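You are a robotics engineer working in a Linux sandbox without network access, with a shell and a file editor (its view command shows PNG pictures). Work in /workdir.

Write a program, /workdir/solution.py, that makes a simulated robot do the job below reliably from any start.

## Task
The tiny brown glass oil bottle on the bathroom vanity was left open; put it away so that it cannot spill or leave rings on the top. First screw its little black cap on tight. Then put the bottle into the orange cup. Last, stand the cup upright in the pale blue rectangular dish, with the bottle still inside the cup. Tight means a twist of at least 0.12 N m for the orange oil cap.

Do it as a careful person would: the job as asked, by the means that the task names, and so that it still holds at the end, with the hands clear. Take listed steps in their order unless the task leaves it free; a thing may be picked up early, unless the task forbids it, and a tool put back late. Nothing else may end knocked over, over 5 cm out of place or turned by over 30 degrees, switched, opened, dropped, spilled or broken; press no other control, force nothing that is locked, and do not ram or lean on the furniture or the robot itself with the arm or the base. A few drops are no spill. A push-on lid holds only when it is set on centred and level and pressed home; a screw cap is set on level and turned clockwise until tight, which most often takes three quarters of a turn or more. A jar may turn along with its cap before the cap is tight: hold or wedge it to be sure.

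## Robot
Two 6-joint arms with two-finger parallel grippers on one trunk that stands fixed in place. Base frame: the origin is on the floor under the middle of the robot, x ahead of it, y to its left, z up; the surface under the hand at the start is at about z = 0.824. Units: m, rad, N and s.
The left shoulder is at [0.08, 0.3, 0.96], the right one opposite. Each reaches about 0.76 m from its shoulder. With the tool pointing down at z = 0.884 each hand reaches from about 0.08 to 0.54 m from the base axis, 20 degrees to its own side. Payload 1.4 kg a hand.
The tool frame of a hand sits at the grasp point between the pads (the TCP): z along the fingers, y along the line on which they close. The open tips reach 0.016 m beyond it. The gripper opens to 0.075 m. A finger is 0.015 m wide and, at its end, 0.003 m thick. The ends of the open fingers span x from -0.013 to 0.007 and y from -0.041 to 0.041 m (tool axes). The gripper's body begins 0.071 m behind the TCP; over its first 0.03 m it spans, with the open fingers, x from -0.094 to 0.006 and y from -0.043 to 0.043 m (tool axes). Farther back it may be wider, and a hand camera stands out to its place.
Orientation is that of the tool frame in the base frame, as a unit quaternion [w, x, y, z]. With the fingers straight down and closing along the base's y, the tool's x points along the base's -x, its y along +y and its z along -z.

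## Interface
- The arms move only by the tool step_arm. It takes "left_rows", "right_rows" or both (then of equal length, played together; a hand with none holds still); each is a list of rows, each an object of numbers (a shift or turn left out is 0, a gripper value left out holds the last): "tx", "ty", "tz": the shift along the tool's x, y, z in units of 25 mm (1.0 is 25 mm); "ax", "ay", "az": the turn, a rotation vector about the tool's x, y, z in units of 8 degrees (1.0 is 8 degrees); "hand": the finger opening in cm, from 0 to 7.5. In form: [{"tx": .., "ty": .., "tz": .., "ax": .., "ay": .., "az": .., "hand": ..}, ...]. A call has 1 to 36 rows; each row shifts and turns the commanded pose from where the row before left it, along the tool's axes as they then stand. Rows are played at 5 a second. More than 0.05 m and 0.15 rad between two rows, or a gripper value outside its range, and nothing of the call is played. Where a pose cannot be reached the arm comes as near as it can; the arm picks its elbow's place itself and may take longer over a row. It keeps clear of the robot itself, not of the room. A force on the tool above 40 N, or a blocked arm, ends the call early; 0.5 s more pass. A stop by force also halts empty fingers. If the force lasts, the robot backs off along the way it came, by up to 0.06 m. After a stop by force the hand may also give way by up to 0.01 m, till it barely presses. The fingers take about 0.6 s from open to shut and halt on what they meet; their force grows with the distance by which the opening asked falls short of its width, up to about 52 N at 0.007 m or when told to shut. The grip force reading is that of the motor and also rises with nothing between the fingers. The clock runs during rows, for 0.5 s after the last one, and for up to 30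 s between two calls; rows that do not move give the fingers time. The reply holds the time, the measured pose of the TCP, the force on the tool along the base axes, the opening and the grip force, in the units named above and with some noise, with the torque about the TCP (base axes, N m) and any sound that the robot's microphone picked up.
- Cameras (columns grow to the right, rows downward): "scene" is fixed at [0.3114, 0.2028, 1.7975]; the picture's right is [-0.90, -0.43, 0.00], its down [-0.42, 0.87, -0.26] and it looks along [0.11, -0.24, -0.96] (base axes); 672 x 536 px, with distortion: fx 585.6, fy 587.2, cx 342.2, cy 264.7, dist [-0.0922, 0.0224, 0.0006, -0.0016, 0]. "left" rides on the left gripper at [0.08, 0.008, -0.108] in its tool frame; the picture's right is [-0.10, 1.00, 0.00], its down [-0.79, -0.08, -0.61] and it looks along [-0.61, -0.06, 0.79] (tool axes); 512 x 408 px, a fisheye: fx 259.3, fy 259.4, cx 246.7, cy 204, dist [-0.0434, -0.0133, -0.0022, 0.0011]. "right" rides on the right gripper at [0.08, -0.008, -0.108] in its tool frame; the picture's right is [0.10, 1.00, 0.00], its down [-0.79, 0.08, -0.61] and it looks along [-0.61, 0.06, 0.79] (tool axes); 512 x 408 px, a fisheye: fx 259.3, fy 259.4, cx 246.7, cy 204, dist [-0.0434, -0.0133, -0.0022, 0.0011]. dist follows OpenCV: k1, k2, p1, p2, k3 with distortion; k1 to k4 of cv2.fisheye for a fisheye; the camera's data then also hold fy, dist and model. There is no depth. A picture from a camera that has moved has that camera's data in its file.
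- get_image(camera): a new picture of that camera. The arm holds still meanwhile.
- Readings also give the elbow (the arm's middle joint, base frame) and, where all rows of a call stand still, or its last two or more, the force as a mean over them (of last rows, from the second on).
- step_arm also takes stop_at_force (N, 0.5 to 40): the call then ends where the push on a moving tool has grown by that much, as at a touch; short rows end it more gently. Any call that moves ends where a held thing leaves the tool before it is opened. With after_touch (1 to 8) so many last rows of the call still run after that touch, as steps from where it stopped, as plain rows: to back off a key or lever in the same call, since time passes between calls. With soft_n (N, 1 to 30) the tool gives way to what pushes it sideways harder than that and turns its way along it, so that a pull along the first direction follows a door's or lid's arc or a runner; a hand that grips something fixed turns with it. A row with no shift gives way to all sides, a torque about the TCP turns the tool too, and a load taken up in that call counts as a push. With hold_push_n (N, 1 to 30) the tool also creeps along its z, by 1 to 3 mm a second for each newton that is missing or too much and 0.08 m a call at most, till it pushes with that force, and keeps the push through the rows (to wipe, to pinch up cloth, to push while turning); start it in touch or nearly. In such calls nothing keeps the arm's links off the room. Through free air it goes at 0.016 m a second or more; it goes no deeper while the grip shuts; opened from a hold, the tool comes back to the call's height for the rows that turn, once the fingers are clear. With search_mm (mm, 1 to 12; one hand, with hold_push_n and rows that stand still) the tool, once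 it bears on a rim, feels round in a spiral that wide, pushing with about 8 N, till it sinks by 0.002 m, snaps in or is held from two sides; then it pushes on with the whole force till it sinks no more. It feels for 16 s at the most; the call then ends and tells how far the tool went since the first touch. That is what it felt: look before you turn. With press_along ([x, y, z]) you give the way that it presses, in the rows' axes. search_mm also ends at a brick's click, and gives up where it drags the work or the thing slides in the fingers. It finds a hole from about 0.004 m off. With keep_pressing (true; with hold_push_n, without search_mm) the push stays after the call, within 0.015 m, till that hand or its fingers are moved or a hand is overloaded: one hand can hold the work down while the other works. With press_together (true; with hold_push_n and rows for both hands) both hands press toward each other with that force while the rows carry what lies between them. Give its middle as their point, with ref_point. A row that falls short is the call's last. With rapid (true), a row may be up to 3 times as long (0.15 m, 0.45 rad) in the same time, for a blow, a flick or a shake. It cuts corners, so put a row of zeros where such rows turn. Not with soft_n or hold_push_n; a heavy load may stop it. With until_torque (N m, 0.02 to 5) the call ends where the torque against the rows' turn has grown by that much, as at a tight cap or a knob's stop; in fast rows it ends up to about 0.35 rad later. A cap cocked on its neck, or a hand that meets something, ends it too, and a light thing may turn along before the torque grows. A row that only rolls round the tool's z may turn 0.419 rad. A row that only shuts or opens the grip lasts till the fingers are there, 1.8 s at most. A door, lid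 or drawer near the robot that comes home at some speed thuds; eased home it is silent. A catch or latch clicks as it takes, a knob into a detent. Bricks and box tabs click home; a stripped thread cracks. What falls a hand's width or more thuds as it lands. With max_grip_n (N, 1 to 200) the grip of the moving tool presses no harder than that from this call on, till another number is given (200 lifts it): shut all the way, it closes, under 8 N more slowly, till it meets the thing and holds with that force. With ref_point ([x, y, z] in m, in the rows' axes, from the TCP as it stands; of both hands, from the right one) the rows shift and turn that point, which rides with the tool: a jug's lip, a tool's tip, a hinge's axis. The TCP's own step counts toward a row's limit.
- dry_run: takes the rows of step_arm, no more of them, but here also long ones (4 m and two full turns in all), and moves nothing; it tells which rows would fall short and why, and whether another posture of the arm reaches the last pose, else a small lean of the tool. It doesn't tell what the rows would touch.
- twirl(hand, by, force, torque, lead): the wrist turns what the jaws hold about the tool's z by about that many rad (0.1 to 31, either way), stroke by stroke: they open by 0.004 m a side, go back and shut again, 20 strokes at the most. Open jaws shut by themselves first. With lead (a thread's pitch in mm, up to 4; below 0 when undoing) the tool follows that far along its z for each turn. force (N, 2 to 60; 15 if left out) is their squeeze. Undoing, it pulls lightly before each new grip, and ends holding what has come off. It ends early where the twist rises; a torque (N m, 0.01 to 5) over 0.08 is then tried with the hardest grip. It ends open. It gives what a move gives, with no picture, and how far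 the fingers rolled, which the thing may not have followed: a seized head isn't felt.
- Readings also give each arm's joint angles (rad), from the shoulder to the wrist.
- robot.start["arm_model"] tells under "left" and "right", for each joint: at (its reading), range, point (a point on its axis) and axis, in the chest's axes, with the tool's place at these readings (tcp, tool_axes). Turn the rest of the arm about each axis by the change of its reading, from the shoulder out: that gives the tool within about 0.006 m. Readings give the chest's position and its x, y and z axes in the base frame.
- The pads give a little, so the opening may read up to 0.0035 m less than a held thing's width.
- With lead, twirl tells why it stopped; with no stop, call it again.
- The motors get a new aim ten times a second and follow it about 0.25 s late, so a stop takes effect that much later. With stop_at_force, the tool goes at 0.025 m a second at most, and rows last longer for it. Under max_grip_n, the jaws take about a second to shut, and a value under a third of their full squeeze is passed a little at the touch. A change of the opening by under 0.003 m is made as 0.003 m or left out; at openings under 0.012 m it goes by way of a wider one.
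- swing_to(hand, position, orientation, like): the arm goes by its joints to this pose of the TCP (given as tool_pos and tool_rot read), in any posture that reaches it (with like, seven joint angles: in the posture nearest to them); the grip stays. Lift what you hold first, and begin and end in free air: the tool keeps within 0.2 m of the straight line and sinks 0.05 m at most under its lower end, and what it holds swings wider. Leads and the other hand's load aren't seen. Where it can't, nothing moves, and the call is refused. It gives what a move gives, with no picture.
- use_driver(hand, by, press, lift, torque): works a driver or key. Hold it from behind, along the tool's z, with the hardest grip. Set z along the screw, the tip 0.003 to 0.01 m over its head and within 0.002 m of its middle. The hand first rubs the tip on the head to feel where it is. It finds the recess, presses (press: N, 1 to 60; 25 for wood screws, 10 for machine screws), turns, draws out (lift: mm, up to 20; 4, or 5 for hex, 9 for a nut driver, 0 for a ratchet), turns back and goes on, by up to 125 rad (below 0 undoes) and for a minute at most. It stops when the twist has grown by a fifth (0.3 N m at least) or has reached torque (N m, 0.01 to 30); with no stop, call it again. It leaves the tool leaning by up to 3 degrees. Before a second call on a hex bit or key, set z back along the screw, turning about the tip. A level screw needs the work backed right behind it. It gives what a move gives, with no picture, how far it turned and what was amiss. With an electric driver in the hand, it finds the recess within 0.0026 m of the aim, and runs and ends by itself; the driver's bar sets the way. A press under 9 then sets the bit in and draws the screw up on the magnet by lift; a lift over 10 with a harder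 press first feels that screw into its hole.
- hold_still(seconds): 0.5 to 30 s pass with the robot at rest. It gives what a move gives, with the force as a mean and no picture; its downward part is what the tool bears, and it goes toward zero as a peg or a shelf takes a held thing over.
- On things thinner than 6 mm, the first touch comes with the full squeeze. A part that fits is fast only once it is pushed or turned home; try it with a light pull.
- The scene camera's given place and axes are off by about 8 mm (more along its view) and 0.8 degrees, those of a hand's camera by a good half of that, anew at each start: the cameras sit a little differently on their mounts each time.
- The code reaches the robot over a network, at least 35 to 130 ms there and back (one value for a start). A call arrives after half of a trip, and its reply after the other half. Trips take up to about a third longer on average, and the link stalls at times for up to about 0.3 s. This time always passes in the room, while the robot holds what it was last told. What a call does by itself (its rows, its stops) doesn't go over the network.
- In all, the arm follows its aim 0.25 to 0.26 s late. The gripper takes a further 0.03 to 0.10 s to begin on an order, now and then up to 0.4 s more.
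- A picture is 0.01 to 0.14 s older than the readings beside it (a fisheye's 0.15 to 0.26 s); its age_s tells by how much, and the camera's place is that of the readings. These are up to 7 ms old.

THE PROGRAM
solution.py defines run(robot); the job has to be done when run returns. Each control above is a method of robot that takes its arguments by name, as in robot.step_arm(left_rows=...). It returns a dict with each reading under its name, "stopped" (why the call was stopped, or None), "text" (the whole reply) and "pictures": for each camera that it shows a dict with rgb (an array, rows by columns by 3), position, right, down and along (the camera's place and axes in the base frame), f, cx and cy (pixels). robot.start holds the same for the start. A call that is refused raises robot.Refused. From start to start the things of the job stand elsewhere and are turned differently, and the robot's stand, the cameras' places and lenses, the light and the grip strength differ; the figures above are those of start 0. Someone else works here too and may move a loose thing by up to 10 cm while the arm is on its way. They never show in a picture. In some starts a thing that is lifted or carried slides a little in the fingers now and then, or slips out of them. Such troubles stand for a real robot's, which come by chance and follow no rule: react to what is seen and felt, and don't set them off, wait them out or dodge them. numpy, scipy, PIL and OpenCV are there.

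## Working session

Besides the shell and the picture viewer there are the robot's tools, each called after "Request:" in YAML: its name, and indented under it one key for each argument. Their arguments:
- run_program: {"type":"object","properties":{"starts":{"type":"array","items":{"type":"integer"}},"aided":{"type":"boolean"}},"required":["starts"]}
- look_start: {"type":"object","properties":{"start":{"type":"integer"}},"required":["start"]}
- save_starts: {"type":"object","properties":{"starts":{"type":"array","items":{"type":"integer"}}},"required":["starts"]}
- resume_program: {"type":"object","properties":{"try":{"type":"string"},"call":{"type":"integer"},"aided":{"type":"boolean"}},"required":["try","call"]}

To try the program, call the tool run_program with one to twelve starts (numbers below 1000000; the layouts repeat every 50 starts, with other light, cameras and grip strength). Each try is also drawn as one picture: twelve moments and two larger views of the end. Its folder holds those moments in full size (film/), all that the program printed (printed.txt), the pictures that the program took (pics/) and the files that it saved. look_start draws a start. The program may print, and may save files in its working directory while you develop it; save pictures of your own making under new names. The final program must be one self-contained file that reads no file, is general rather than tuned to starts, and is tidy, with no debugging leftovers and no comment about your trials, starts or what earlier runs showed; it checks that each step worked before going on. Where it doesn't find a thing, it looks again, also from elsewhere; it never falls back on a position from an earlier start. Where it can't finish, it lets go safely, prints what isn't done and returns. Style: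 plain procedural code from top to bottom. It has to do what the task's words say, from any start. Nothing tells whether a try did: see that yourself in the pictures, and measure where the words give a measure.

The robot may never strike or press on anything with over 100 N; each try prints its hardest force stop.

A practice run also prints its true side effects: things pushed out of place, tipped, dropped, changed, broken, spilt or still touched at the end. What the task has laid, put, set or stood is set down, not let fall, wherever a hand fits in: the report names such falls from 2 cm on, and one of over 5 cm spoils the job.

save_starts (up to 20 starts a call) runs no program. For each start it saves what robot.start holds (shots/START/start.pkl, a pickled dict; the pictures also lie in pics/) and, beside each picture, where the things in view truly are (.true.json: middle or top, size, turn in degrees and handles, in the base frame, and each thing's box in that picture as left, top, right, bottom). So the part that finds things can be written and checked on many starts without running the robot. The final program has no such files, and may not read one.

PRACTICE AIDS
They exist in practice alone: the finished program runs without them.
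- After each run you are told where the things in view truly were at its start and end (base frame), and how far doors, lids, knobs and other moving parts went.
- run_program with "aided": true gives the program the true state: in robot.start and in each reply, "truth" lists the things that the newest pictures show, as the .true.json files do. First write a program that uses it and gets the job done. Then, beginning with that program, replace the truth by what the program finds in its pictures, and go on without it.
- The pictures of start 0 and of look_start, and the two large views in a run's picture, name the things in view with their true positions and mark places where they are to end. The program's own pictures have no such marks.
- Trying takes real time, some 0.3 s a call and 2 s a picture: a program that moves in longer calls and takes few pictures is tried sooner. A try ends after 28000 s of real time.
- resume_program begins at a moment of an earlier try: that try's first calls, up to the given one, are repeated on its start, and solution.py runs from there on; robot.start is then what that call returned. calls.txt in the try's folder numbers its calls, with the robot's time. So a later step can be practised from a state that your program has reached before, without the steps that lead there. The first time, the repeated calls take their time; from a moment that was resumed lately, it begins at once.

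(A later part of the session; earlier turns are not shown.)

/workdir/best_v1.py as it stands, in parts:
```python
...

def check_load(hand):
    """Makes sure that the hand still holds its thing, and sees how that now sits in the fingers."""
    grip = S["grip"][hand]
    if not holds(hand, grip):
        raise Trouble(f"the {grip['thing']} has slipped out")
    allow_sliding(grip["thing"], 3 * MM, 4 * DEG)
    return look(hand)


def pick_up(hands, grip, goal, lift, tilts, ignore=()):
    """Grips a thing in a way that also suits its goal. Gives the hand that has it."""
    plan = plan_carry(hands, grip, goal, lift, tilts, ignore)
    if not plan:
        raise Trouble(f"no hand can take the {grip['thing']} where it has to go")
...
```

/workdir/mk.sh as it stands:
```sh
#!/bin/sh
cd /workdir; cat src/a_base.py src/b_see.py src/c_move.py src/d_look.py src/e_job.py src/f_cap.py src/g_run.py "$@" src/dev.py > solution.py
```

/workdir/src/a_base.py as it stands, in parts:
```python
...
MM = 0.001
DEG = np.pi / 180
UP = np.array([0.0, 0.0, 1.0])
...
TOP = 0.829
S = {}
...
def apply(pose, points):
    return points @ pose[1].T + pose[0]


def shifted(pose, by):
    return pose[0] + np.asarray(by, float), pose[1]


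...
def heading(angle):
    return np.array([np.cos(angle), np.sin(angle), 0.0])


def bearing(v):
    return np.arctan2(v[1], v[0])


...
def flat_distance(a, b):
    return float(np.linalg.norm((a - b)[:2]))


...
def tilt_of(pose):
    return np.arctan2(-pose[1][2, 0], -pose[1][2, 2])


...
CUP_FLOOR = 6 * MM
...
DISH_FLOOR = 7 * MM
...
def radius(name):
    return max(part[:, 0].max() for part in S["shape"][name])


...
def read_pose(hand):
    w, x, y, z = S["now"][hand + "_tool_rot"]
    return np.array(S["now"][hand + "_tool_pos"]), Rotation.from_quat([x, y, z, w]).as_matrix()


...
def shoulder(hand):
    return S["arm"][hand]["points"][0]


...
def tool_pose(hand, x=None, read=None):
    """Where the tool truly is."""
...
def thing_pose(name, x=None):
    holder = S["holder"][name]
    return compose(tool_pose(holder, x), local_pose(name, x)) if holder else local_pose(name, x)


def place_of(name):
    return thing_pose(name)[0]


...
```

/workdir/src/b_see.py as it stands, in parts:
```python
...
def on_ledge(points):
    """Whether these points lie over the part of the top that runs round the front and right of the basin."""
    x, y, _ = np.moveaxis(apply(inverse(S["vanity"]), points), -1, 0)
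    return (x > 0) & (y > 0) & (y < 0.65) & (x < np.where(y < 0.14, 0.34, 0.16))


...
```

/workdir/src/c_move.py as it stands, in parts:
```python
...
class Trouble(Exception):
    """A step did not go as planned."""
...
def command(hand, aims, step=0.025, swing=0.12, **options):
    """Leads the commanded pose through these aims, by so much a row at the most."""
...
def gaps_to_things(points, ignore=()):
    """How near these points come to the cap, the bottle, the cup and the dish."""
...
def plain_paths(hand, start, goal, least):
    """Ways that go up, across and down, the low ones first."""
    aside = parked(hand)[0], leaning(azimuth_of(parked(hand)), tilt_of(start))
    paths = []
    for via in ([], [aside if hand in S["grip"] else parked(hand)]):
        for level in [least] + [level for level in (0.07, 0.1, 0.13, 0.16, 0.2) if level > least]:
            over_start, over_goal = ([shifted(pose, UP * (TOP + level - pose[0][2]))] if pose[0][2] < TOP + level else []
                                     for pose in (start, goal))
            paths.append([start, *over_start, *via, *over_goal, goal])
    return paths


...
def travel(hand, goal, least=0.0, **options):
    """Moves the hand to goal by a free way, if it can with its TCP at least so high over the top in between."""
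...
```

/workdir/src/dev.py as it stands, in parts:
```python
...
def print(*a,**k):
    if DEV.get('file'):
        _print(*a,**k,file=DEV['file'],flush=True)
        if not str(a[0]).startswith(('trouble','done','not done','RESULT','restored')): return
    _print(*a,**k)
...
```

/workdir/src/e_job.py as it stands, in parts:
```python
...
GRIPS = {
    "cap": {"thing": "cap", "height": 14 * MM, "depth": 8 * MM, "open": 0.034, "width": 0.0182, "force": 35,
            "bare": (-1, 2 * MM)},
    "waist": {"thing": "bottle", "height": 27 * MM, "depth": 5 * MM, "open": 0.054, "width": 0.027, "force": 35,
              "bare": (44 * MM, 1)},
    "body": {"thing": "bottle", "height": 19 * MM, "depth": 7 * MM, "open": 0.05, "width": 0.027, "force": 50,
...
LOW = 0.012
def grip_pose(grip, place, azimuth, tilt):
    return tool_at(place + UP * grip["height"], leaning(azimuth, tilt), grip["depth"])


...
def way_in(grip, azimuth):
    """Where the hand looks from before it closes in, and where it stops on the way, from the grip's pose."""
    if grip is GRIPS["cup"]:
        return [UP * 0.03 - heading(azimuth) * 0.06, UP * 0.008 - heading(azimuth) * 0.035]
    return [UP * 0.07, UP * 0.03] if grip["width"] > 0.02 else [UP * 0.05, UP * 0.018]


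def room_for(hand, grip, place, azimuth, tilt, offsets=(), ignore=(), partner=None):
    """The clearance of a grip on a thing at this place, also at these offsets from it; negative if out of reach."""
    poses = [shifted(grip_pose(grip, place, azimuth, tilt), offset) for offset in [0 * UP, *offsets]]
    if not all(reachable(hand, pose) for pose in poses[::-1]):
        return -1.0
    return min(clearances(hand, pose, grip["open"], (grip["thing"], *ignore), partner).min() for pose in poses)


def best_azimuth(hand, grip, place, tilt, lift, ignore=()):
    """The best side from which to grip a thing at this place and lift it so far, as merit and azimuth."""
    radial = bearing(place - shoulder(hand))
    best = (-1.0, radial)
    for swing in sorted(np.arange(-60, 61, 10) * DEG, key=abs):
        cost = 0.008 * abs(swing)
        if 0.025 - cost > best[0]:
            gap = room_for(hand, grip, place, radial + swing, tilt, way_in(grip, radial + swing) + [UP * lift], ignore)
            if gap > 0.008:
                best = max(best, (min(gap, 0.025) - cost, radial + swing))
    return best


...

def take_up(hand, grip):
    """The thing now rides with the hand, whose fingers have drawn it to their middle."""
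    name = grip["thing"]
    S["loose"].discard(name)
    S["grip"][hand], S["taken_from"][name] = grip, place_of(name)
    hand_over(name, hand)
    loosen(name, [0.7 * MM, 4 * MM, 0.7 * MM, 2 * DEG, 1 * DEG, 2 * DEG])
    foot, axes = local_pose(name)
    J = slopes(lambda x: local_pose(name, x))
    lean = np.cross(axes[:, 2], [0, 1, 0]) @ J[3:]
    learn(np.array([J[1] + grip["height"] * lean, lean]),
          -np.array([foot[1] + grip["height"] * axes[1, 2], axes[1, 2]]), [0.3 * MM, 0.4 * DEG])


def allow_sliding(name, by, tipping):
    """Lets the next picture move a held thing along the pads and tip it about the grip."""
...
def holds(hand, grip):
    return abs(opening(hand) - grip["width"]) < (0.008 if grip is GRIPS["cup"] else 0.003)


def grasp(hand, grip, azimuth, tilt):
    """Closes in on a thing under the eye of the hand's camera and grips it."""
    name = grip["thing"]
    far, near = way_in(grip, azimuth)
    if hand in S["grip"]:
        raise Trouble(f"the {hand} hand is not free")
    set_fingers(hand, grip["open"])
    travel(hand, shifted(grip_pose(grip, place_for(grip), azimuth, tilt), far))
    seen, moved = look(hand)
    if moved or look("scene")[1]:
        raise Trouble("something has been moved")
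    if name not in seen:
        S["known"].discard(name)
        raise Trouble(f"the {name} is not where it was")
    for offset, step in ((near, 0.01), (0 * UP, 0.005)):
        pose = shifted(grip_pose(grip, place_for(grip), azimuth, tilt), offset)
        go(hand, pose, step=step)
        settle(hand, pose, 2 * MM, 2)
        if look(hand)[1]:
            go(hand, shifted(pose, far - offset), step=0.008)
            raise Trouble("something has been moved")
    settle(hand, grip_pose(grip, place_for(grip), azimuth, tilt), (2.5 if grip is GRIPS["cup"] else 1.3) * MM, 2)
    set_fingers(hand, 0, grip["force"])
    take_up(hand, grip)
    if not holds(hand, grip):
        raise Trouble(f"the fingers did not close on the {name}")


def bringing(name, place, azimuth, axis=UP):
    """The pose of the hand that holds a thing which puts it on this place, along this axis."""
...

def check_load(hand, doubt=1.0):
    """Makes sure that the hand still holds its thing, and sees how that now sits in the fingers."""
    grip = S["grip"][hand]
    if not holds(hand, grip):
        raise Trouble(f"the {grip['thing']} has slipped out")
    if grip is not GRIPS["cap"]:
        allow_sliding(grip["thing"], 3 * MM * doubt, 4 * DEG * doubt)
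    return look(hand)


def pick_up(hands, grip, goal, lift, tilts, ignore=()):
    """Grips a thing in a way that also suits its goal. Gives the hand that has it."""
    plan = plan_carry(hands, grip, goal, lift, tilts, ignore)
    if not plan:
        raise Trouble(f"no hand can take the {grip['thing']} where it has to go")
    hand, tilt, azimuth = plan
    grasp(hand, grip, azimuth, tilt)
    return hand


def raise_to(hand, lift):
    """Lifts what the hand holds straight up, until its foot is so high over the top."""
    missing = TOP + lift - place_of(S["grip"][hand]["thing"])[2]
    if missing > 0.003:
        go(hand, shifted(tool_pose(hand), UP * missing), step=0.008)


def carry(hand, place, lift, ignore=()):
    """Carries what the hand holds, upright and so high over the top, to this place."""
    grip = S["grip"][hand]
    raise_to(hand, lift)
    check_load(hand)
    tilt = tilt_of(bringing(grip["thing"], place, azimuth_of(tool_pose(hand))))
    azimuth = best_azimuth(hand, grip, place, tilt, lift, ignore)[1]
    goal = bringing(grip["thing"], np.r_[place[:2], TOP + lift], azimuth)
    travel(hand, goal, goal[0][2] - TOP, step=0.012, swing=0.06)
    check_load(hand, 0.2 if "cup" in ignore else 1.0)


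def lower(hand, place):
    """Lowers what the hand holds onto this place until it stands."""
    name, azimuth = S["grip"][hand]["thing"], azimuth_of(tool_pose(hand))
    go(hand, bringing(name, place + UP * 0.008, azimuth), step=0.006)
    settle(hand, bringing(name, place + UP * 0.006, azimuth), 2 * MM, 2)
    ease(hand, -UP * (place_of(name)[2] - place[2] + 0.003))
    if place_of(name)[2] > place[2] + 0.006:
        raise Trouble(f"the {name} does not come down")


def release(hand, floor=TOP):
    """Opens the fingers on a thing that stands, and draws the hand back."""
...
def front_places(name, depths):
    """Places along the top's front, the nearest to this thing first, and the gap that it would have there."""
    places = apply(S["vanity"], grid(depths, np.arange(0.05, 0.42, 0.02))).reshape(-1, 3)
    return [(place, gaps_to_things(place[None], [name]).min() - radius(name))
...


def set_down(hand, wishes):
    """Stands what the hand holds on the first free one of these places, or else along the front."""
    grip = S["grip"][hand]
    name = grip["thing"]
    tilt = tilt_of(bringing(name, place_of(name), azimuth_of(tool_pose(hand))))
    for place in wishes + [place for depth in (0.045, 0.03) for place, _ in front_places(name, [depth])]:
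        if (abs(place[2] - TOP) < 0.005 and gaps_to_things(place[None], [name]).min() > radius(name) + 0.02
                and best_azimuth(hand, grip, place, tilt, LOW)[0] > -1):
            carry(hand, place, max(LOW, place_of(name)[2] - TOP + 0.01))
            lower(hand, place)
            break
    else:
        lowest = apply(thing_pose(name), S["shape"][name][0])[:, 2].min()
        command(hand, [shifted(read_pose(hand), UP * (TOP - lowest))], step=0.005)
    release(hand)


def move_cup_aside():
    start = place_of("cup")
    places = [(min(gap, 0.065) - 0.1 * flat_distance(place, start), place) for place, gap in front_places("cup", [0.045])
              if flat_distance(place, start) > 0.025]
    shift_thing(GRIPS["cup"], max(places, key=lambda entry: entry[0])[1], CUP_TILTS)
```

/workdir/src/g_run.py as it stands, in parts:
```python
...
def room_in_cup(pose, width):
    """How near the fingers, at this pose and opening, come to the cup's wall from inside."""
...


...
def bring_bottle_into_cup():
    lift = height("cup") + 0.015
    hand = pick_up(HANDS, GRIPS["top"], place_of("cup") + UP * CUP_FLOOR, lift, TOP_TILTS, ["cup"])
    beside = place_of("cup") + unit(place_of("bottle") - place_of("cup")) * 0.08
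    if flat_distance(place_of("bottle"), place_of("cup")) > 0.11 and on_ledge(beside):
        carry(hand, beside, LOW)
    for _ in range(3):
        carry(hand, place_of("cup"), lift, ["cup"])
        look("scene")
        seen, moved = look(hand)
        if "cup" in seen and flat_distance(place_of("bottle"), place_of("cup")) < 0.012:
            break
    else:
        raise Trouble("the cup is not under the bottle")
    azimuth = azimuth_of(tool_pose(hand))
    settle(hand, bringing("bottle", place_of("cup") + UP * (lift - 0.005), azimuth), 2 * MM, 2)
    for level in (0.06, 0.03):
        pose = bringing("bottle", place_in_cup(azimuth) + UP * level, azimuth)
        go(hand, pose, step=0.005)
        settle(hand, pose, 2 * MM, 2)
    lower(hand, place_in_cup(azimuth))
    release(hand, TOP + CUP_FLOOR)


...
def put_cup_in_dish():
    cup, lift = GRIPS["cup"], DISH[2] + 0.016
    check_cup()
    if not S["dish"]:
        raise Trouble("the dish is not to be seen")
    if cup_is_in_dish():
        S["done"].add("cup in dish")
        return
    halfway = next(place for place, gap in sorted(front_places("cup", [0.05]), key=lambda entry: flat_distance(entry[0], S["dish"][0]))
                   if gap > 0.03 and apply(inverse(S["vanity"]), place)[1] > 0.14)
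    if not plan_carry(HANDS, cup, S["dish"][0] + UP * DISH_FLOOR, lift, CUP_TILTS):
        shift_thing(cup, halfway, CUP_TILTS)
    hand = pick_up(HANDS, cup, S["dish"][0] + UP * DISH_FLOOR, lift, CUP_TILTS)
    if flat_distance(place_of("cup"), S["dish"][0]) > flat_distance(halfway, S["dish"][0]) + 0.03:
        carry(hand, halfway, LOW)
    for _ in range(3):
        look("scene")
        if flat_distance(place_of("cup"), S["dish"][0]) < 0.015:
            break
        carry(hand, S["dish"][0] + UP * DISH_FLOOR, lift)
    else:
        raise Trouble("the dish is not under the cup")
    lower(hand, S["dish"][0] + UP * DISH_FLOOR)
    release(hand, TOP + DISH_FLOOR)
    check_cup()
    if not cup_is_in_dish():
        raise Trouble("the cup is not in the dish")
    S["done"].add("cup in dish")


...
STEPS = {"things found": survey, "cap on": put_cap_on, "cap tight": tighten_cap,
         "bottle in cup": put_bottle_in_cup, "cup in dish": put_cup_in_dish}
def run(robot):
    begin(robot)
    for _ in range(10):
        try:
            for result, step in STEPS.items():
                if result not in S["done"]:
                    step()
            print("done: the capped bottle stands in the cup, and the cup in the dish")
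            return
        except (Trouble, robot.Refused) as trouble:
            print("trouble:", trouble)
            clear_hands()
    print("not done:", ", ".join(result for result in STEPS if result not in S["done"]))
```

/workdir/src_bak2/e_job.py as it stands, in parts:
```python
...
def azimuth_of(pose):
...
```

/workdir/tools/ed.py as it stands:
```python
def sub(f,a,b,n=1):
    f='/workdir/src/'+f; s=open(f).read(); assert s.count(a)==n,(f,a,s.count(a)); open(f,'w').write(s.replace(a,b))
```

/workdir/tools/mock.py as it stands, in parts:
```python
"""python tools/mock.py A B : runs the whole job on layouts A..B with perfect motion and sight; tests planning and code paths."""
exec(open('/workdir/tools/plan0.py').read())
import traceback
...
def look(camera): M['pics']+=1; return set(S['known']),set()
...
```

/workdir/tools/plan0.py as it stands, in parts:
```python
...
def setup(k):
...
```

```bash
cd /workdir; cat > /tmp/e.py <<'E'
import sys; sys.path.insert(0,'/workdir/tools')
from ed import sub
def replace(f,a,b,new):
    f='/workdir/src/'+f; s=open(f).read(); i=s.index(a); j=s.index(b,i); open(f,'w').write(s[:i]+new+s[j:])
replace('e_job.py','def best_azimuth','def take_up','''def best_azimuth(hand, grip, place, tilt, lift, ignore=(), least_room=0.008):
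    """The best side from which to grip a thing at this place and lift it so far, as merit (-1 if none) and azimuth."""
    radial = bearing(place - shoulder(hand))
    best = (-1.0, radial)
    for swing in sorted(np.arange(-60, 61, 10) * DEG, key=abs):
        cost = 0.008 * abs(swing)
        if 0.025 - cost > best[0]:
            gap = room_for(hand, grip, place, radial + swing, tilt, way_in(grip, radial + swing) + [UP * lift], ignore)
            if gap > least_room:
                best = max(best, (min(gap, 0.025) - cost, radial + swing))
    return best


def plan_carry(hands, grip, goal, lift, tilts, ignore=()):
    """The hand, tilt and first azimuth that suit both taking a thing and bringing it down at goal, or None.

    The goal must also be within reach if the thing tips a little in the fingers.
    """
    plans = []
    for hand in hands:
        for rank, tilt in enumerate(np.array(tilts) * DEG):
            merit, azimuth = best_azimuth(hand, grip, place_of(grip["thing"]), tilt, lift)
            for tipped in (0, 4 * DEG):
                if goal is not None and merit > -1:
                    merit = min(merit, best_azimuth(hand, grip, goal, tilt - tipped, lift, ignore)[0])
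            if merit > -1:
                plans.append((merit - 0.001 * rank, hand, tilt, azimuth))
            if merit > 0.02:
                break
    return max(plans)[1:] if plans else None


''')
replace('e_job.py','def check_load','def pick_up','''def check_load(hand):
    """Makes sure that the hand still holds its thing, and sees how that now sits in the fingers."""
    grip = S["grip"][hand]
    for by, tipping in ((2 * MM, 1 * DEG), (5 * MM, 6 * DEG)):
        if not holds(hand, grip):
            raise Trouble(f"the {grip['thing']} has slipped out")
        if grip is not GRIPS["cap"]:
            allow_sliding(grip["thing"], by, tipping)
        if grip["thing"] in look(hand)[0] or grip is GRIPS["cap"]:
            break


''')
replace('e_job.py','def raise_to','def lower','''def raise_to(hand, lift):
    """Lifts what the hand holds straight up, until its foot is so high over the top."""
    missing = TOP + lift - place_of(S["grip"][hand]["thing"])[2]
    if missing > 0.003 and command(hand, [shifted(S["aim"][hand], UP * missing)], step=0.008):
        raise Trouble(f"the {hand} hand was stopped while lifting")


def azimuth_for(hand, place, lift, ignore=()):
    """The side from which the hand can bring what it holds upright over this place and down onto it, or None."""
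    grip = S["grip"][hand]
    tilt = tilt_of(bringing(grip["thing"], place, azimuth_of(tool_pose(hand))))
    merit, azimuth = best_azimuth(hand, grip, place, tilt, lift, ignore, 0.003)
    return azimuth if merit > -1 else None


def carry(hand, place, lift, ignore=()):
    """Carries what the hand holds, upright and so high over the top, to this place."""
    name = S["grip"][hand]["thing"]
    raise_to(hand, lift)
    check_load(hand)
    azimuth = azimuth_for(hand, place, lift, ignore)
    if azimuth is None:
        raise Trouble(f"the {name}, as it sits in the fingers, cannot be brought to its place")
    goal = bringing(name, np.r_[place[:2], TOP + lift], azimuth)
    travel(hand, goal, goal[0][2] - TOP, step=0.012, swing=0.06)
    check_load(hand)


''')
replace('e_job.py','def set_down','def move_cup_aside','''def set_down(hand, wishes):
    """Lifts what the hand holds clear, and stands it on the first free one of these places or else along the front."""
    name = S["grip"][hand]["thing"]
    load = apply(thing_pose(name), S["shape"][name][0])
    rise = next(rise for rise in np.arange(0, 0.2, 0.004) if gaps_to_things(load + UP * rise, [name]).min() > 0.01)
    lift = max(LOW, place_of(name)[2] - TOP + rise)
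    for place in wishes + [place for depth in (0.045, 0.03) for place, _ in front_places(name, [depth])]:
        free = abs(place[2] - TOP) < 0.005 and gaps_to_things(place[None], [name]).min() > radius(name) + 0.02
        if free and azimuth_for(hand, place, lift) is not None:
            carry(hand, place, lift)
            lower(hand, place)
            break
    else:
        command(hand, [shifted(read_pose(hand), UP * (TOP - load[:, 2].min()))], step=0.005)
    release(hand)


''')
sub('e_job.py','''    if hand in S["grip"]:
        raise Trouble(f"the {hand} hand is not free")
''','')
sub('c_move.py','''if pose[0][2] < TOP + level else []
                                     for pose in (start, goal))''','''if pose[0][2] < TOP + level - 3 * MM else []
                                     for pose in (start, goal))''')
sub('g_run.py','''> 0.11 and on_ledge(beside):''','''> 0.11 and azimuth_for(hand, beside, LOW) is not None:''')
sub('g_run.py','''    if flat_distance(place_of("cup"), S["dish"][0]) > flat_distance(halfway, S["dish"][0]) + 0.03:
''','''    far = flat_distance(place_of("cup"), S["dish"][0]) > flat_distance(halfway, S["dish"][0]) + 0.03
    if far and azimuth_for(hand, halfway, LOW) is not None:
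''')
sub('g_run.py','''        try:
            for result, step in STEPS.items():''','''        try:
            if S["grip"]:
                raise Trouble("a hand has not been able to let go")
            for result, step in STEPS.items():''')
E
python3 /tmp/e.py; grep -n "check_load(" src/*.py
(timeout 500 python3 tools/mock.py 0 15 > /tmp/m1.txt 2>&1 &  timeout 500 python3 tools/mock.py 15 30 > /tmp/m2.txt 2>&1; wait); cat /tmp/m1.txt /tmp/m2.txt | grep -v '^done' | sed 's/ \[0\]/./g; s/[0-9]* calls [0-9]* pics//' | cut -c1-200
```

```text
src/e_job.py:143:def check_load(hand):
src/e_job.py:184:    check_load(hand)
src/e_job.py:190:    check_load(hand)
src/f_cap.py:89:    check_load("left")
src/f_cap.py:91:    check_load("left")
src/f_cap.py:158:    check_load("left")
trouble: the cup, as it sits in the fingers, cannot be brought to its place
trouble: the cup, as it sits in the fingers, cannot be brought to its place
trouble: the cup, as it sits in the fingers, cannot be brought to its place
trouble: the cup, as it sits in the fingers, cannot be brought to its place
trouble: the cup, as it sits in the fingers, cannot be brought to its place
trouble: the cup, as it sits in the fingers, cannot be brought to its place
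trouble: the cup, as it sits in the fingers, cannot be brought to its place
trouble: the cup, as it sits in the fingers, cannot be brought to its place
trouble: the cup, as it sits in the fingers, cannot be brought to its place
trouble: the cup, as it sits in the fingers, cannot be brought to its place
not done: cup in dish
0  570s r:waist/40. r:body/88 l:cap/30 [14] l:top/25.. r:cup/45.. r:cup/45.. r:cup/45.. r:cup/45.. r:cup/45.. r:cup/45.. r:cup/45.. r:cup/45.. r:cup/45.. r:cup/45.. 11s
trouble: the cup, as it sits in the fingers, cannot be brought to its place
trouble: the cup, as it sits in the fingers, cannot be brought to its place
trouble: the cup, as it sits in the fingers, cannot be brought to its place
trouble: the cup, as it sits in the fingers, cannot be brought to its place
trouble: the cup, as it sits in the fingers, cannot be brought to its place
trouble: the cup, as it sits in the fingers, cannot be brought to its place
trouble: the cup, as it sits in the fingers, cannot be brought to its place
trouble: the cup, as it sits in the fingers, cannot be brought to its place
trouble: the cup, as it sits in the fingers, cannot be brought to its place
trouble: the cup, as it sits in the fingers, cannot be brought to its place
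not done: cup in dish
1  585s r:waist/40. r:body/88 l:cap/40 [15] l:top/30.. r:cup/45.. r:cup/45.. r:cup/45.. r:cup/45.. r:cup/45.. r:cup/45.. r:cup/45.. r:cup/45.. r:cup/45.. r:cup/45.. 11s
trouble: the cup, as it sits in the fingers, cannot be brought to its place
trouble: the cup, as it sits in the fingers, cannot be brought to its place
trouble: the cup, as it sits in the fingers, cannot be brought to its place
trouble: the cup, as it sits in the fingers, cannot be brought to its place
trouble: the cup, as it sits in the fingers, cannot be brought to its place
trouble: the cup, as it sits in the fingers, cannot be brought to its place
trouble: the cup, as it sits in the fingers, cannot be brought to its place
trouble: the cup, as it sits in the fingers, cannot be brought to its place
trouble: the cup, as it sits in the fingers, cannot be brought to its place
trouble: the cup, as it sits in the fingers, cannot be brought to its place
not done: cup in dish
2  541s l:cup/45. r:body/88 l:cap/40 [15] (l care 0.8) l:top/30. l:cup/45.. l:cup/45.. l:cup/45.. l:cup/45.. l:cup/45.. l:cup/45.. l:cup/45.. l:cup/45.. l:cup/45.. l:cup/45.. 8s
trouble: the cup, as it sits in the fingers, cannot be brought to its place
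trouble: the cup, as it sits in the fingers, cannot be brought to its place
trouble: the cup, as it sits in the fingers, cannot be brought to its place
trouble: the cup, as it sits in the fingers, cannot be brought to its place
trouble: the cup, as it sits in the fingers, cannot be brought to its place
trouble: the cup, as it sits in the fingers, cannot be brought to its place
trouble: the cup, as it sits in the fingers, cannot be brought to its place
trouble: the cup, as it sits in the fingers, cannot be brought to its place
trouble: the cup, as it sits in the fingers, cannot be brought to its place
trouble: the cup, as it sits in the fingers, cannot be brought to its place
not done: cup in dish
3  584s r:waist/40. r:body/88 l:cap/45 [15] l:top/40.. r:cup/50.. r:cup/50.. r:cup/50.. r:cup/50.. r:cup/50.. r:cup/50.. r:cup/50.. r:cup/50.. r:cup/50.. r:cup/50.. 11s
trouble: the cup, as it sits in the fingers, cannot be brought to its place
trouble: the cup, as it sits in the fingers, cannot be brought to its place
trouble: the cup, as it sits in the fingers, cannot be brought to its place
trouble: the cup, as it sits in the fingers, cannot be brought to its place
trouble: the cup, as it sits in the fingers, cannot be brought to its place
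trouble: the cup, as it sits in the fingers, cannot be brought to its place
trouble: the cup, as it sits in the fingers, cannot be brought to its place
trouble: the cup, as it sits in the fingers, cannot be brought to its place
trouble: the cup, as it sits in the fingers, cannot be brought to its place
trouble: the cup, as it sits in the fingers, cannot be brought to its place
not done: cup in dish
4  553s r:waist/40. r:body/88 l:cap/55 [16] (l care 0.7) l:top/45.. l:cup/45.. l:cup/45.. l:cup/45.. l:cup/45.. l:cup/45.. l:cup/45.. l:cup/45.. l:cup/45.. l:cup/45.. l:cup/45.. 22s
trouble: the cup, as it sits in the fingers, cannot be brought to its place
trouble: the cup, as it sits in the fingers, cannot be brought to its place
trouble: the cup, as it sits in the fingers, cannot be brought to its place
trouble: the cup, as it sits in the fingers, cannot be brought to its place
trouble: the cup, as it sits in the fingers, cannot be brought to its place
trouble: the cup, as it sits in the fingers, cannot be brought to its place
trouble: the cup, as it sits in the fingers, cannot be brought to its place
trouble: the cup, as it sits in the fingers, cannot be brought to its place
trouble: the cup, as it sits in the fingers, cannot be brought to its place
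trouble: the cup, as it sits in the fingers, cannot be brought to its place
not done: cup in dish
5  563s r:waist/40. r:body/88 l:cap/55 [16] l:top/35.. l:cup/55.. l:cup/55.. l:cup/55.. l:cup/55.. l:cup/55.. l:cup/55.. l:cup/55.. l:cup/55.. l:cup/55.. l:cup/55.. 14s
trouble: the cup, as it sits in the fingers, cannot be brought to its place
trouble: the cup, as it sits in the fingers, cannot be brought to its place
trouble: the cup, as it sits in the fingers, cannot be brought to its place
trouble: the cup, as it sits in the fingers, cannot be brought to its place
trouble: the cup, as it sits in the fingers, cannot be brought to its place
trouble: the cup, as it sits in the fingers, cannot be brought to its place
trouble: the cup, as it sits in the fingers, cannot be brought to its place
trouble: the cup, as it sits in the fingers, cannot be brought to its place
trouble: the cup, as it sits in the fingers, cannot be brought to its place
trouble: the cup, as it sits in the fingers, cannot be brought to its place
not done: cup in dish
6  568s r:waist/40. r:body/88 l:cap/55 [16] l:top/35.. l:cup/45.. l:cup/45.. l:cup/45.. l:cup/45.. l:cup/45.. l:cup/45.. l:cup/45.. l:cup/45.. l:cup/45.. l:cup/45.. 11s
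trouble: the cup, as it sits in the fingers, cannot be brought to its place
trouble: the cup, as it sits in the fingers, cannot be brought to its place
trouble: the cup, as it sits in the fingers, cannot be brought to its place
trouble: the cup, as it sits in the fingers, cannot be brought to its place
trouble: the cup, as it sits in the fingers, cannot be brought to its place
trouble: the cup, as it sits in the fingers, cannot be brought to its place
trouble: the cup, as it sits in the fingers, cannot be brought to its place
trouble: the cup, as it sits in the fingers, cannot be brought to its place
trouble: the cup, as it sits in the fingers, cannot be brought to its place
trouble: the cup, as it sits in the fingers, cannot be brought to its place
not done: cup in dish
7  559s l:waist/40. r:body/88 l:cap/40 [15] l:top/30.. r:cup/45.. r:cup/45.. r:cup/45.. r:cup/45.. r:cup/45.. r:cup/45.. r:cup/45.. r:cup/45.. r:cup/45.. r:cup/45.. 13s
trouble: the cup, as it sits in the fingers, cannot be brought to its place
trouble: the cup, as it sits in the fingers, cannot be brought to its place
trouble: the cup, as it sits in the fingers, cannot be brought to its place
trouble: the cup, as it sits in the fingers, cannot be brought to its place
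trouble: the cup, as it sits in the fingers, cannot be brought to its place
trouble: the cup, as it sits in the fingers, cannot be brought to its place
trouble: the cup, as it sits in the fingers, cannot be brought to its place
trouble: the cup, as it sits in the fingers, cannot be brought to its place
trouble: the cup, as it sits in the fingers, cannot be brought to its place
trouble: the cup, as it sits in the fingers, cannot be brought to its place
not done: cup in dish
8  547s l:cup/45. r:body/88 l:cap/40 [15] l:top/35.. l:cup/45.. l:cup/45.. l:cup/45.. l:cup/45.. l:cup/45.. l:cup/45.. l:cup/45.. l:cup/45.. l:cup/45.. l:cup/45.. 8s
trouble: the cup, as it sits in the fingers, cannot be brought to its place
trouble: the cup, as it sits in the fingers, cannot be brought to its place
trouble: the cup, as it sits in the fingers, cannot be brought to its place
trouble: the cup, as it sits in the fingers, cannot be brought to its place
trouble: the cup, as it sits in the fingers, cannot be brought to its place
trouble: the cup, as it sits in the fingers, cannot be brought to its place
trouble: the cup, as it sits in the fingers, cannot be brought to its place
trouble: the cup, as it sits in the fingers, cannot be brought to its place
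trouble: the cup, as it sits in the fingers, cannot be brought to its place
trouble: the cup, as it sits in the fingers, cannot be brought to its place
not done: cup in dish
9  525s r:body/88 l:cap/40 [15] (l care 0.7) l:top/35. l:cup/45.. l:cup/45.. l:cup/45.. l:cup/45.. l:cup/45.. l:cup/45.. l:cup/45.. l:cup/45.. l:cup/45.. l:cup/45.. 7s
trouble: the cup, as it sits in the fingers, cannot be brought to its place
trouble: the cup, as it sits in the fingers, cannot be brought to its place
trouble: the cup, as it sits in the fingers, cannot be brought to its place
trouble: the cup, as it sits in the fingers, cannot be brought to its place
trouble: the cup, as it sits in the fingers, cannot be brought to its place
trouble: the cup, as it sits in the fingers, cannot be brought to its place
trouble: the cup, as it sits in the fingers, cannot be brought to its place
trouble: the cup, as it sits in the fingers, cannot be brought to its place
trouble: the cup, as it sits in the fingers, cannot be brought to its place
trouble: the cup, as it sits in the fingers, cannot be brought to its place
not done: cup in dish
10  566s r:body/88 l:cap/55 [16] (l care 0.8) l:top/35.. l:cup/45.. l:cup/45.. l:cup/45.. l:cup/45.. l:cup/45.. l:cup/45.. l:cup/45.. l:cup/45.. l:cup/45.. l:cup/45.. 9s
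trouble: the cup, as it sits in the fingers, cannot be brought to its place
trouble: the cup, as it sits in the fingers, cannot be brought to its place
trouble: the cup, as it sits in the fingers, cannot be brought to its place
trouble: the cup, as it sits in the fingers, cannot be brought to its place
trouble: the cup, as it sits in the fingers, cannot be brought to its place
trouble: the cup, as it sits in the fingers, cannot be brought to its place
trouble: the cup, as it sits in the fingers, cannot be brought to its place
trouble: the cup, as it sits in the fingers, cannot be brought to its place
trouble: the cup, as it sits in the fingers, cannot be brought to its place
trouble: the cup, as it sits in the fingers, cannot be brought to its place
not done: cup in dish
11  544s r:body/88 l:cap/55 [16] l:top/35.. l:cup/50.. l:cup/50.. l:cup/50.. l:cup/50.. l:cup/50.. l:cup/50.. l:cup/50.. l:cup/50.. l:cup/50.. l:cup/50.. 10s
trouble: the cup, as it sits in the fingers, cannot be brought to its place
trouble: the cup, as it sits in the fingers, cannot be brought to its place
trouble: the cup, as it sits in the fingers, cannot be brought to its place
trouble: the cup, as it sits in the fingers, cannot be brought to its place
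trouble: the cup, as it sits in the fingers, cannot be brought to its place
trouble: the cup, as it sits in the fingers, cannot be brought to its place
trouble: the cup, as it sits in the fingers, cannot be brought to its place
trouble: the cup, as it sits in the fingers, cannot be brought to its place
trouble: the cup, as it sits in the fingers, cannot be brought to its place
trouble: the cup, as it sits in the fingers, cannot be brought to its place
not done: cup in dish
12  524s r:body/88 l:cap/40 [15] l:top/30.. r:cup/45.. r:cup/45.. r:cup/45.. r:cup/45.. r:cup/45.. r:cup/45.. r:cup/45.. r:cup/45.. r:cup/45.. r:cup/45.. 6s
trouble: the cup, as it sits in the fingers, cannot be brought to its place
trouble: the cup, as it sits in the fingers, cannot be brought to its place
trouble: the cup, as it sits in the fingers, cannot be brought to its place
trouble: the cup, as it sits in the fingers, cannot be brought to its place
trouble: the cup, as it sits in the fingers, cannot be brought to its place
trouble: the cup, as it sits in the fingers, cannot be brought to its place
trouble: the cup, as it sits in the fingers, cannot be brought to its place
trouble: the cup, as it sits in the fingers, cannot be brought to its place
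trouble: the cup, as it sits in the fingers, cannot be brought to its place
trouble: the cup, as it sits in the fingers, cannot be brought to its place
not done: cup in dish
13  536s r:body/88 l:cap/40 [15] r:top/45. r:cup/45.. r:cup/45.. r:cup/45.. r:cup/45.. r:cup/45.. r:cup/45.. r:cup/45.. r:cup/45.. r:cup/45.. r:cup/45.. 6s
trouble: the cup, as it sits in the fingers, cannot be brought to its place
trouble: the cup, as it sits in the fingers, cannot be brought to its place
trouble: the cup, as it sits in the fingers, cannot be brought to its place
trouble: the cup, as it sits in the fingers, cannot be brought to its place
trouble: the cup, as it sits in the fingers, cannot be brought to its place
trouble: the cup, as it sits in the fingers, cannot be brought to its place
trouble: the cup, as it sits in the fingers, cannot be brought to its place
trouble: the cup, as it sits in the fingers, cannot be brought to its place
trouble: the cup, as it sits in the fingers, cannot be brought to its place
trouble: the cup, as it sits in the fingers, cannot be brought to its place
not done: cup in dish
14  557s r:waist/40. r:body/88 l:cap/45 [15] (l care 0.7) l:top/35. r:cup/45.. r:cup/45.. r:cup/45.. r:cup/45.. r:cup/45.. r:cup/45.. r:cup/45.. r:cup/45.. r:cup/45.. r:cup/45.. 17s
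trouble: the cup, as it sits in the fingers, cannot be brought to its place
trouble: the cup, as it sits in the fingers, cannot be brought to its place
trouble: the cup, as it sits in the fingers, cannot be brought to its place
trouble: the cup, as it sits in the fingers, cannot be brought to its place
trouble: the cup, as it sits in the fingers, cannot be brought to its place
trouble: the cup, as it sits in the fingers, cannot be brought to its place
trouble: the cup, as it sits in the fingers, cannot be brought to its place
trouble: the cup, as it sits in the fingers, cannot be brought to its place
trouble: the cup, as it sits in the fingers, cannot be brought to its place
trouble: the cup, as it sits in the fingers, cannot be brought to its place
not done: cup in dish
15  526s r:body/88 l:cap/40 [15] l:top/25.. r:cup/45.. r:cup/45.. r:cup/45.. r:cup/45.. r:cup/45.. r:cup/45.. r:cup/45.. r:cup/45.. r:cup/45.. r:cup/45.. 6s
trouble: the cup, as it sits in the fingers, cannot be brought to its place
trouble: the cup, as it sits in the fingers, cannot be brought to its place
trouble: the cup, as it sits in the fingers, cannot be brought to its place
trouble: the cup, as it sits in the fingers, cannot be brought to its place
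trouble: the cup, as it sits in the fingers, cannot be brought to its place
trouble: the cup, as it sits in the fingers, cannot be brought to its place
trouble: the cup, as it sits in the fingers, cannot be brought to its place
trouble: the cup, as it sits in the fingers, cannot be brought to its place
trouble: the cup, as it sits in the fingers, cannot be brought to its place
trouble: the cup, as it sits in the fingers, cannot be brought to its place
not done: cup in dish
16  542s r:body/88 l:cap/40 [15] l:top/30. r:cup/45.. r:cup/45.. r:cup/45.. r:cup/45.. r:cup/45.. r:cup/45.. r:cup/45.. r:cup/45.. r:cup/45.. r:cup/45.. 6s
trouble: the cup, as it sits in the fingers, cannot be brought to its place
trouble: the cup, as it sits in the fingers, cannot be brought to its place
trouble: the cup, as it sits in the fingers, cannot be brought to its place
trouble: the cup, as it sits in the fingers, cannot be brought to its place
trouble: the cup, as it sits in the fingers, cannot be brought to its place
trouble: the cup, as it sits in the fingers, cannot be brought to its place
trouble: the cup, as it sits in the fingers, cannot be brought to its place
trouble: the cup, as it sits in the fingers, cannot be brought to its place
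trouble: the cup, as it sits in the fingers, cannot be brought to its place
trouble: the cup, as it sits in the fingers, cannot be brought to its place
not done: cup in dish
17  546s r:body/88 l:cap/40 [15] l:top/30.. r:cup/45.. r:cup/45.. r:cup/45.. r:cup/45.. r:cup/45.. r:cup/45.. r:cup/45.. r:cup/45.. r:cup/45.. r:cup/45.. 6s
trouble: the cup, as it sits in the fingers, cannot be brought to its place
trouble: the cup, as it sits in the fingers, cannot be brought to its place
trouble: the cup, as it sits in the fingers, cannot be brought to its place
trouble: the cup, as it sits in the fingers, cannot be brought to its place
trouble: the cup, as it sits in the fingers, cannot be brought to its place
trouble: the cup, as it sits in the fingers, cannot be brought to its place
trouble: the cup, as it sits in the fingers, cannot be brought to its place
trouble: the cup, as it sits in the fingers, cannot be brought to its place
trouble: the cup, as it sits in the fingers, cannot be brought to its place
trouble: the cup, as it sits in the fingers, cannot be brought to its place
not done: cup in dish
18  572s r:waist/40. r:body/88 l:cap/40 [15] l:top/30. r:cup/45.. r:cup/45.. r:cup/45.. r:cup/45.. r:cup/45.. r:cup/45.. r:cup/45.. r:cup/45.. r:cup/45.. r:cup/45.. 9s
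trouble: the cup, as it sits in the fingers, cannot be brought to its place
trouble: the cup, as it sits in the fingers, cannot be brought to its place
trouble: the cup, as it sits in the fingers, cannot be brought to its place
trouble: the cup, as it sits in the fingers, cannot be brought to its place
trouble: the cup, as it sits in the fingers, cannot be brought to its place
trouble: the cup, as it sits in the fingers, cannot be brought to its place
trouble: the cup, as it sits in the fingers, cannot be brought to its place
trouble: the cup, as it sits in the fingers, cannot be brought to its place
trouble: the cup, as it sits in the fingers, cannot be brought to its place
trouble: the cup, as it sits in the fingers, cannot be brought to its place
not done: cup in dish
19  530s r:body/88 l:cap/55 [16] l:top/35.. l:cup/45.. l:cup/45.. l:cup/45.. l:cup/45.. l:cup/45.. l:cup/45.. l:cup/45.. l:cup/45.. l:cup/45.. l:cup/45.. 9s
trouble: the cup, as it sits in the fingers, cannot be brought to its place
trouble: the cup, as it sits in the fingers, cannot be brought to its place
trouble: the cup, as it sits in the fingers, cannot be brought to its place
trouble: the cup, as it sits in the fingers, cannot be brought to its place
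trouble: the cup, as it sits in the fingers, cannot be brought to its place
trouble: the cup, as it sits in the fingers, cannot be brought to its place
trouble: the cup, as it sits in the fingers, cannot be brought to its place
trouble: the cup, as it sits in the fingers, cannot be brought to its place
trouble: the cup, as it sits in the fingers, cannot be brought to its place
trouble: the cup, as it sits in the fingers, cannot be brought to its place
not done: cup in dish
20  568s r:waist/40. r:body/88 l:cap/40 [15] l:top/30. r:cup/45.. r:cup/45.. r:cup/45.. r:cup/45.. r:cup/45.. r:cup/45.. r:cup/45.. r:cup/45.. r:cup/45.. r:cup/45.. 8s
trouble: the cup, as it sits in the fingers, cannot be brought to its place
trouble: the cup, as it sits in the fingers, cannot be brought to its place
trouble: the cup, as it sits in the fingers, cannot be brought to its place
trouble: the cup, as it sits in the fingers, cannot be brought to its place
trouble: the cup, as it sits in the fingers, cannot be brought to its place
trouble: the cup, as it sits in the fingers, cannot be brought to its place
trouble: the cup, as it sits in the fingers, cannot be brought to its place
trouble: the cup, as it sits in the fingers, cannot be brought to its place
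trouble: the cup, as it sits in the fingers, cannot be brought to its place
trouble: the cup, as it sits in the fingers, cannot be brought to its place
not done: cup in dish
21  601s r:waist/40. r:body/88 l:cap/40 [15] (l care 0.8) l:top/35.. r:cup/45.. r:cup/45.. r:cup/45.. r:cup/45.. r:cup/45.. r:cup/45.. r:cup/45.. r:cup/45.. r:cup/45.. r:cup/45.. 38s
trouble: the cup, as it sits in the fingers, cannot be brought to its place
trouble: the cup, as it sits in the fingers, cannot be brought to its place
trouble: the cup, as it sits in the fingers, cannot be brought to its place
trouble: the cup, as it sits in the fingers, cannot be brought to its place
trouble: the cup, as it sits in the fingers, cannot be brought to its place
trouble: the cup, as it sits in the fingers, cannot be brought to its place
trouble: the cup, as it sits in the fingers, cannot be brought to its place
trouble: the cup, as it sits in the fingers, cannot be brought to its place
trouble: the cup, as it sits in the fingers, cannot be brought to its place
trouble: the cup, as it sits in the fingers, cannot be brought to its place
not done: cup in dish
22  592s l:waist/40. r:body/88 l:cap/40 [15] l:top/30.. r:cup/50.. r:cup/50.. r:cup/50.. r:cup/50.. r:cup/50.. r:cup/50.. r:cup/50.. r:cup/50.. r:cup/50.. r:cup/50.. 15s
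trouble: the cup, as it sits in the fingers, cannot be brought to its place
trouble: the cup, as it sits in the fingers, cannot be brought to its place
trouble: the cup, as it sits in the fingers, cannot be brought to its place
trouble: the cup, as it sits in the fingers, cannot be brought to its place
trouble: the cup, as it sits in the fingers, cannot be brought to its place
trouble: the cup, as it sits in the fingers, cannot be brought to its place
trouble: the cup, as it sits in the fingers, cannot be brought to its place
trouble: the cup, as it sits in the fingers, cannot be brought to its place
trouble: the cup, as it sits in the fingers, cannot be brought to its place
trouble: the cup, as it sits in the fingers, cannot be brought to its place
not done: cup in dish
23  575s l:cup/45. r:waist/40. r:body/88 l:cap/40 [15] l:top/30.. l:cup/45.. l:cup/45.. l:cup/45.. l:cup/45.. l:cup/45.. l:cup/45.. l:cup/45.. l:cup/45.. l:cup/45.. l:cup/45.. 10s
trouble: the cup, as it sits in the fingers, cannot be brought to its place
trouble: the cup, as it sits in the fingers, cannot be brought to its place
trouble: the cup, as it sits in the fingers, cannot be brought to its place
trouble: the cup, as it sits in the fingers, cannot be brought to its place
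trouble: the cup, as it sits in the fingers, cannot be brought to its place
trouble: the cup, as it sits in the fingers, cannot be brought to its place
trouble: the cup, as it sits in the fingers, cannot be brought to its place
trouble: the cup, as it sits in the fingers, cannot be brought to its place
trouble: the cup, as it sits in the fingers, cannot be brought to its place
trouble: the cup, as it sits in the fingers, cannot be brought to its place
not done: cup in dish
24  540s r:body/88 l:cap/55 [16] l:top/35.. l:cup/45.. l:cup/45.. l:cup/45.. l:cup/45.. l:cup/45.. l:cup/45.. l:cup/45.. l:cup/45.. l:cup/45.. l:cup/45.. 9s
trouble: the cup, as it sits in the fingers, cannot be brought to its place
trouble: the cup, as it sits in the fingers, cannot be brought to its place
trouble: the cup, as it sits in the fingers, cannot be brought to its place
trouble: the cup, as it sits in the fingers, cannot be brought to its place
trouble: the cup, as it sits in the fingers, cannot be brought to its place
trouble: the cup, as it sits in the fingers, cannot be brought to its place
trouble: the cup, as it sits in the fingers, cannot be brought to its place
trouble: the cup, as it sits in the fingers, cannot be brought to its place
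trouble: the cup, as it sits in the fingers, cannot be brought to its place
trouble: the cup, as it sits in the fingers, cannot be brought to its place
not done: cup in dish
25  556s r:body/88 l:cap/40 [15] l:top/30.. r:cup/50.. r:cup/50.. r:cup/50.. r:cup/50.. r:cup/50.. r:cup/50.. r:cup/50.. r:cup/45.. r:cup/45.. r:cup/45.. 8s
trouble: the cup, as it sits in the fingers, cannot be brought to its place
trouble: the cup, as it sits in the fingers, cannot be brought to its place
trouble: the cup, as it sits in the fingers, cannot be brought to its place
trouble: the cup, as it sits in the fingers, cannot be brought to its place
trouble: the cup, as it sits in the fingers, cannot be brought to its place
trouble: the cup, as it sits in the fingers, cannot be brought to its place
trouble: the cup, as it sits in the fingers, cannot be brought to its place
trouble: the cup, as it sits in the fingers, cannot be brought to its place
trouble: the cup, as it sits in the fingers, cannot be brought to its place
trouble: the cup, as it sits in the fingers, cannot be brought to its place
not done: cup in dish
26  595s r:waist/40. r:body/88 l:cap/55 [16] (l care 0.8) l:top/40.. r:cup/50.. r:cup/50.. r:cup/50.. r:cup/50.. r:cup/50.. r:cup/50.. r:cup/50.. r:cup/50.. r:cup/50.. r:cup/50.. 13s
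trouble: the cup, as it sits in the fingers, cannot be brought to its place
trouble: the cup, as it sits in the fingers, cannot be brought to its place
trouble: the cup, as it sits in the fingers, cannot be brought to its place
trouble: the cup, as it sits in the fingers, cannot be brought to its place
trouble: the cup, as it sits in the fingers, cannot be brought to its place
trouble: the cup, as it sits in the fingers, cannot be brought to its place
trouble: the cup, as it sits in the fingers, cannot be brought to its place
trouble: the cup, as it sits in the fingers, cannot be brought to its place
trouble: the cup, as it sits in the fingers, cannot be brought to its place
trouble: the cup, as it sits in the fingers, cannot be brought to its place
not done: cup in dish
27  535s r:body/88 l:cap/50 [16] l:top/30.. l:cup/50.. l:cup/50.. l:cup/50.. l:cup/50.. l:cup/50.. l:cup/50.. l:cup/50.. l:cup/50.. l:cup/50.. l:cup/50.. 9s
trouble: the cup, as it sits in the fingers, cannot be brought to its place
trouble: the cup, as it sits in the fingers, cannot be brought to its place
trouble: the cup, as it sits in the fingers, cannot be brought to its place
trouble: the cup, as it sits in the fingers, cannot be brought to its place
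trouble: the cup, as it sits in the fingers, cannot be brought to its place
trouble: the cup, as it sits in the fingers, cannot be brought to its place
trouble: the cup, as it sits in the fingers, cannot be brought to its place
trouble: the cup, as it sits in the fingers, cannot be brought to its place
trouble: the cup, as it sits in the fingers, cannot be brought to its place
trouble: the cup, as it sits in the fingers, cannot be brought to its place
not done: cup in dish
28  537s l:cup/45. r:body/88 l:cap/40 [15] l:top/35.. l:cup/45.. l:cup/45.. l:cup/45.. l:cup/45.. l:cup/45.. l:cup/45.. l:cup/45.. l:cup/45.. l:cup/45.. l:cup/45.. 7s
trouble: the cup, as it sits in the fingers, cannot be brought to its place
trouble: the cup, as it sits in the fingers, cannot be brought to its place
trouble: the cup, as it sits in the fingers, cannot be brought to its place
trouble: the cup, as it sits in the fingers, cannot be brought to its place
trouble: the cup, as it sits in the fingers, cannot be brought to its place
trouble: the cup, as it sits in the fingers, cannot be brought to its place
trouble: the cup, as it sits in the fingers, cannot be brought to its place
trouble: the cup, as it sits in the fingers, cannot be brought to its place
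trouble: the cup, as it sits in the fingers, cannot be brought to its place
trouble: the cup, as it sits in the fingers, cannot be brought to its place
not done: cup in dish
29  556s r:body/88 l:cap/40 [15] (l care 0.7) l:top/40. r:cup/45.. r:cup/45.. r:cup/45.. r:cup/45.. r:cup/45.. r:cup/45.. r:cup/45.. r:cup/45.. r:cup/45.. r:cup/45.. 10s
```

```bash
cd /workdir; cat > /tmp/e.py <<'E'
import sys; sys.path.insert(0,'/workdir/tools')
from ed import sub
sub('g_run.py','''        carry(hand, S["dish"][0] + UP * DISH_FLOOR, lift)
''','''        carry(hand, S["dish"][0] + UP * DISH_FLOOR, lift, ["dish"])
''')
E
python3 /tmp/e.py
cat > tools/mockall.sh <<'E'
#!/bin/sh
# terse whole-job mock on layouts 0..29
cd /workdir; (timeout 550 python3 tools/mock.py 0 15 > /tmp/m1.txt 2>&1 &  timeout 550 python3 tools/mock.py 15 30 > /tmp/m2.txt 2>&1; wait)
cat /tmp/m1.txt /tmp/m2.txt > /tmp/mock.txt; grep -v '^[0-9]' /tmp/mock.txt | sort | uniq -c | cut -c1-150 | head -12
grep -o '[lr]:[a-z]*/[0-9]*\|([lr] care [0-9.]*)' /tmp/mock.txt | sort | uniq -c | awk '{printf "%s x%s; ", $2 $3 $4, $1}'; echo
E
chmod +x tools/mockall.sh; tools/mockall.sh
```

```text
     30 done: the capped bottle stands in the cup, and the cup in the dish
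(lcare0.7) x4; (lcare0.8) x4; l:cap/30 x1; l:cap/40 x18; l:cap/45 x2; l:cap/50 x1; l:cap/55 x8; l:cup/45 x14; l:cup/50 x2; l:cup/55 x1; l:top/25 x2; l:top/30 x12; l:top/35 x11; l:top/40 x3; l:top/45 x1; l:waist/40 x2; r:body/88 x30; r:cup/45 x13; r:cup/50 x4; r:top/45 x1; r:waist/40 x12; 
```

```bash
cd /workdir; python3 - <<'E'
exec(open('/workdir/tools/plan0.py').read())
setup(4); g=GRIPS['top']
for tilt in (25,30,35,40,45,50):
    print(tilt,[ (w,max((round(room_in_cup(grip_pose(g,place_of('cup')+UP*CUP_FLOOR+heading(0)*a*MM,0,tilt*DEG),w*MM)*1e3,1).item(),a) for a in range(9))) for w in (18,25,30)])
E
grep 'top/4' /tmp/mock.txt | cut -c1-130; grep -h "^> grasp.*top" runs/02[24]_*/dev.txt | awk '{print $3,$6}' | sort | uniq -c
```

```text
25 [(18, (10.1, 3)), (25, (7.7, 3)), (30, (6.2, 3))]
30 [(18, (9.6, 6)), (25, (7.3, 6)), (30, (5.4, 6))]
35 [(18, (8.7, 8)), (25, (6.4, 8)), (30, (5.0, 8))]
40 [(18, (6.2, 8)), (25, (4.4, 8)), (30, (2.8, 8))]
45 [(18, (-6.6, 8)), (25, (-6.6, 8)), (30, (-6.6, 8))]
50 [(18, (-19.8, 8)), (25, (-19.8, 8)), (30, (-19.8, 8))]
3 127 calls 44 pics 272s r:waist/40 [0] r:body/88 l:cap/45 [15] l:top/40 [0] [0] r:cup/50 [0] [0] 5s
4 127 calls 44 pics 274s r:waist/40 [0] r:body/88 l:cap/55 [16] (l care 0.7) l:top/45 [0] [0] l:cup/45 [0] [0] 13s
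13 103 calls 35 pics 242s r:body/88 l:cap/40 [15] r:top/45 [0] r:cup/45 [0] [0] 2s
26 142 calls 44 pics 292s r:waist/40 [0] r:body/88 l:cap/55 [16] (l care 0.8) l:top/40 [0] [0] r:cup/50 [0] [0] 8s
29 113 calls 35 pics 247s r:body/88 l:cap/40 [15] (l care 0.7) l:top/40 [0] r:cup/45 [0] [0] 3s
     10 ['left', 0.436]
      8 ['left', 0.524]
     15 ['left', 0.611]
      1 ['left', 0.698]
```

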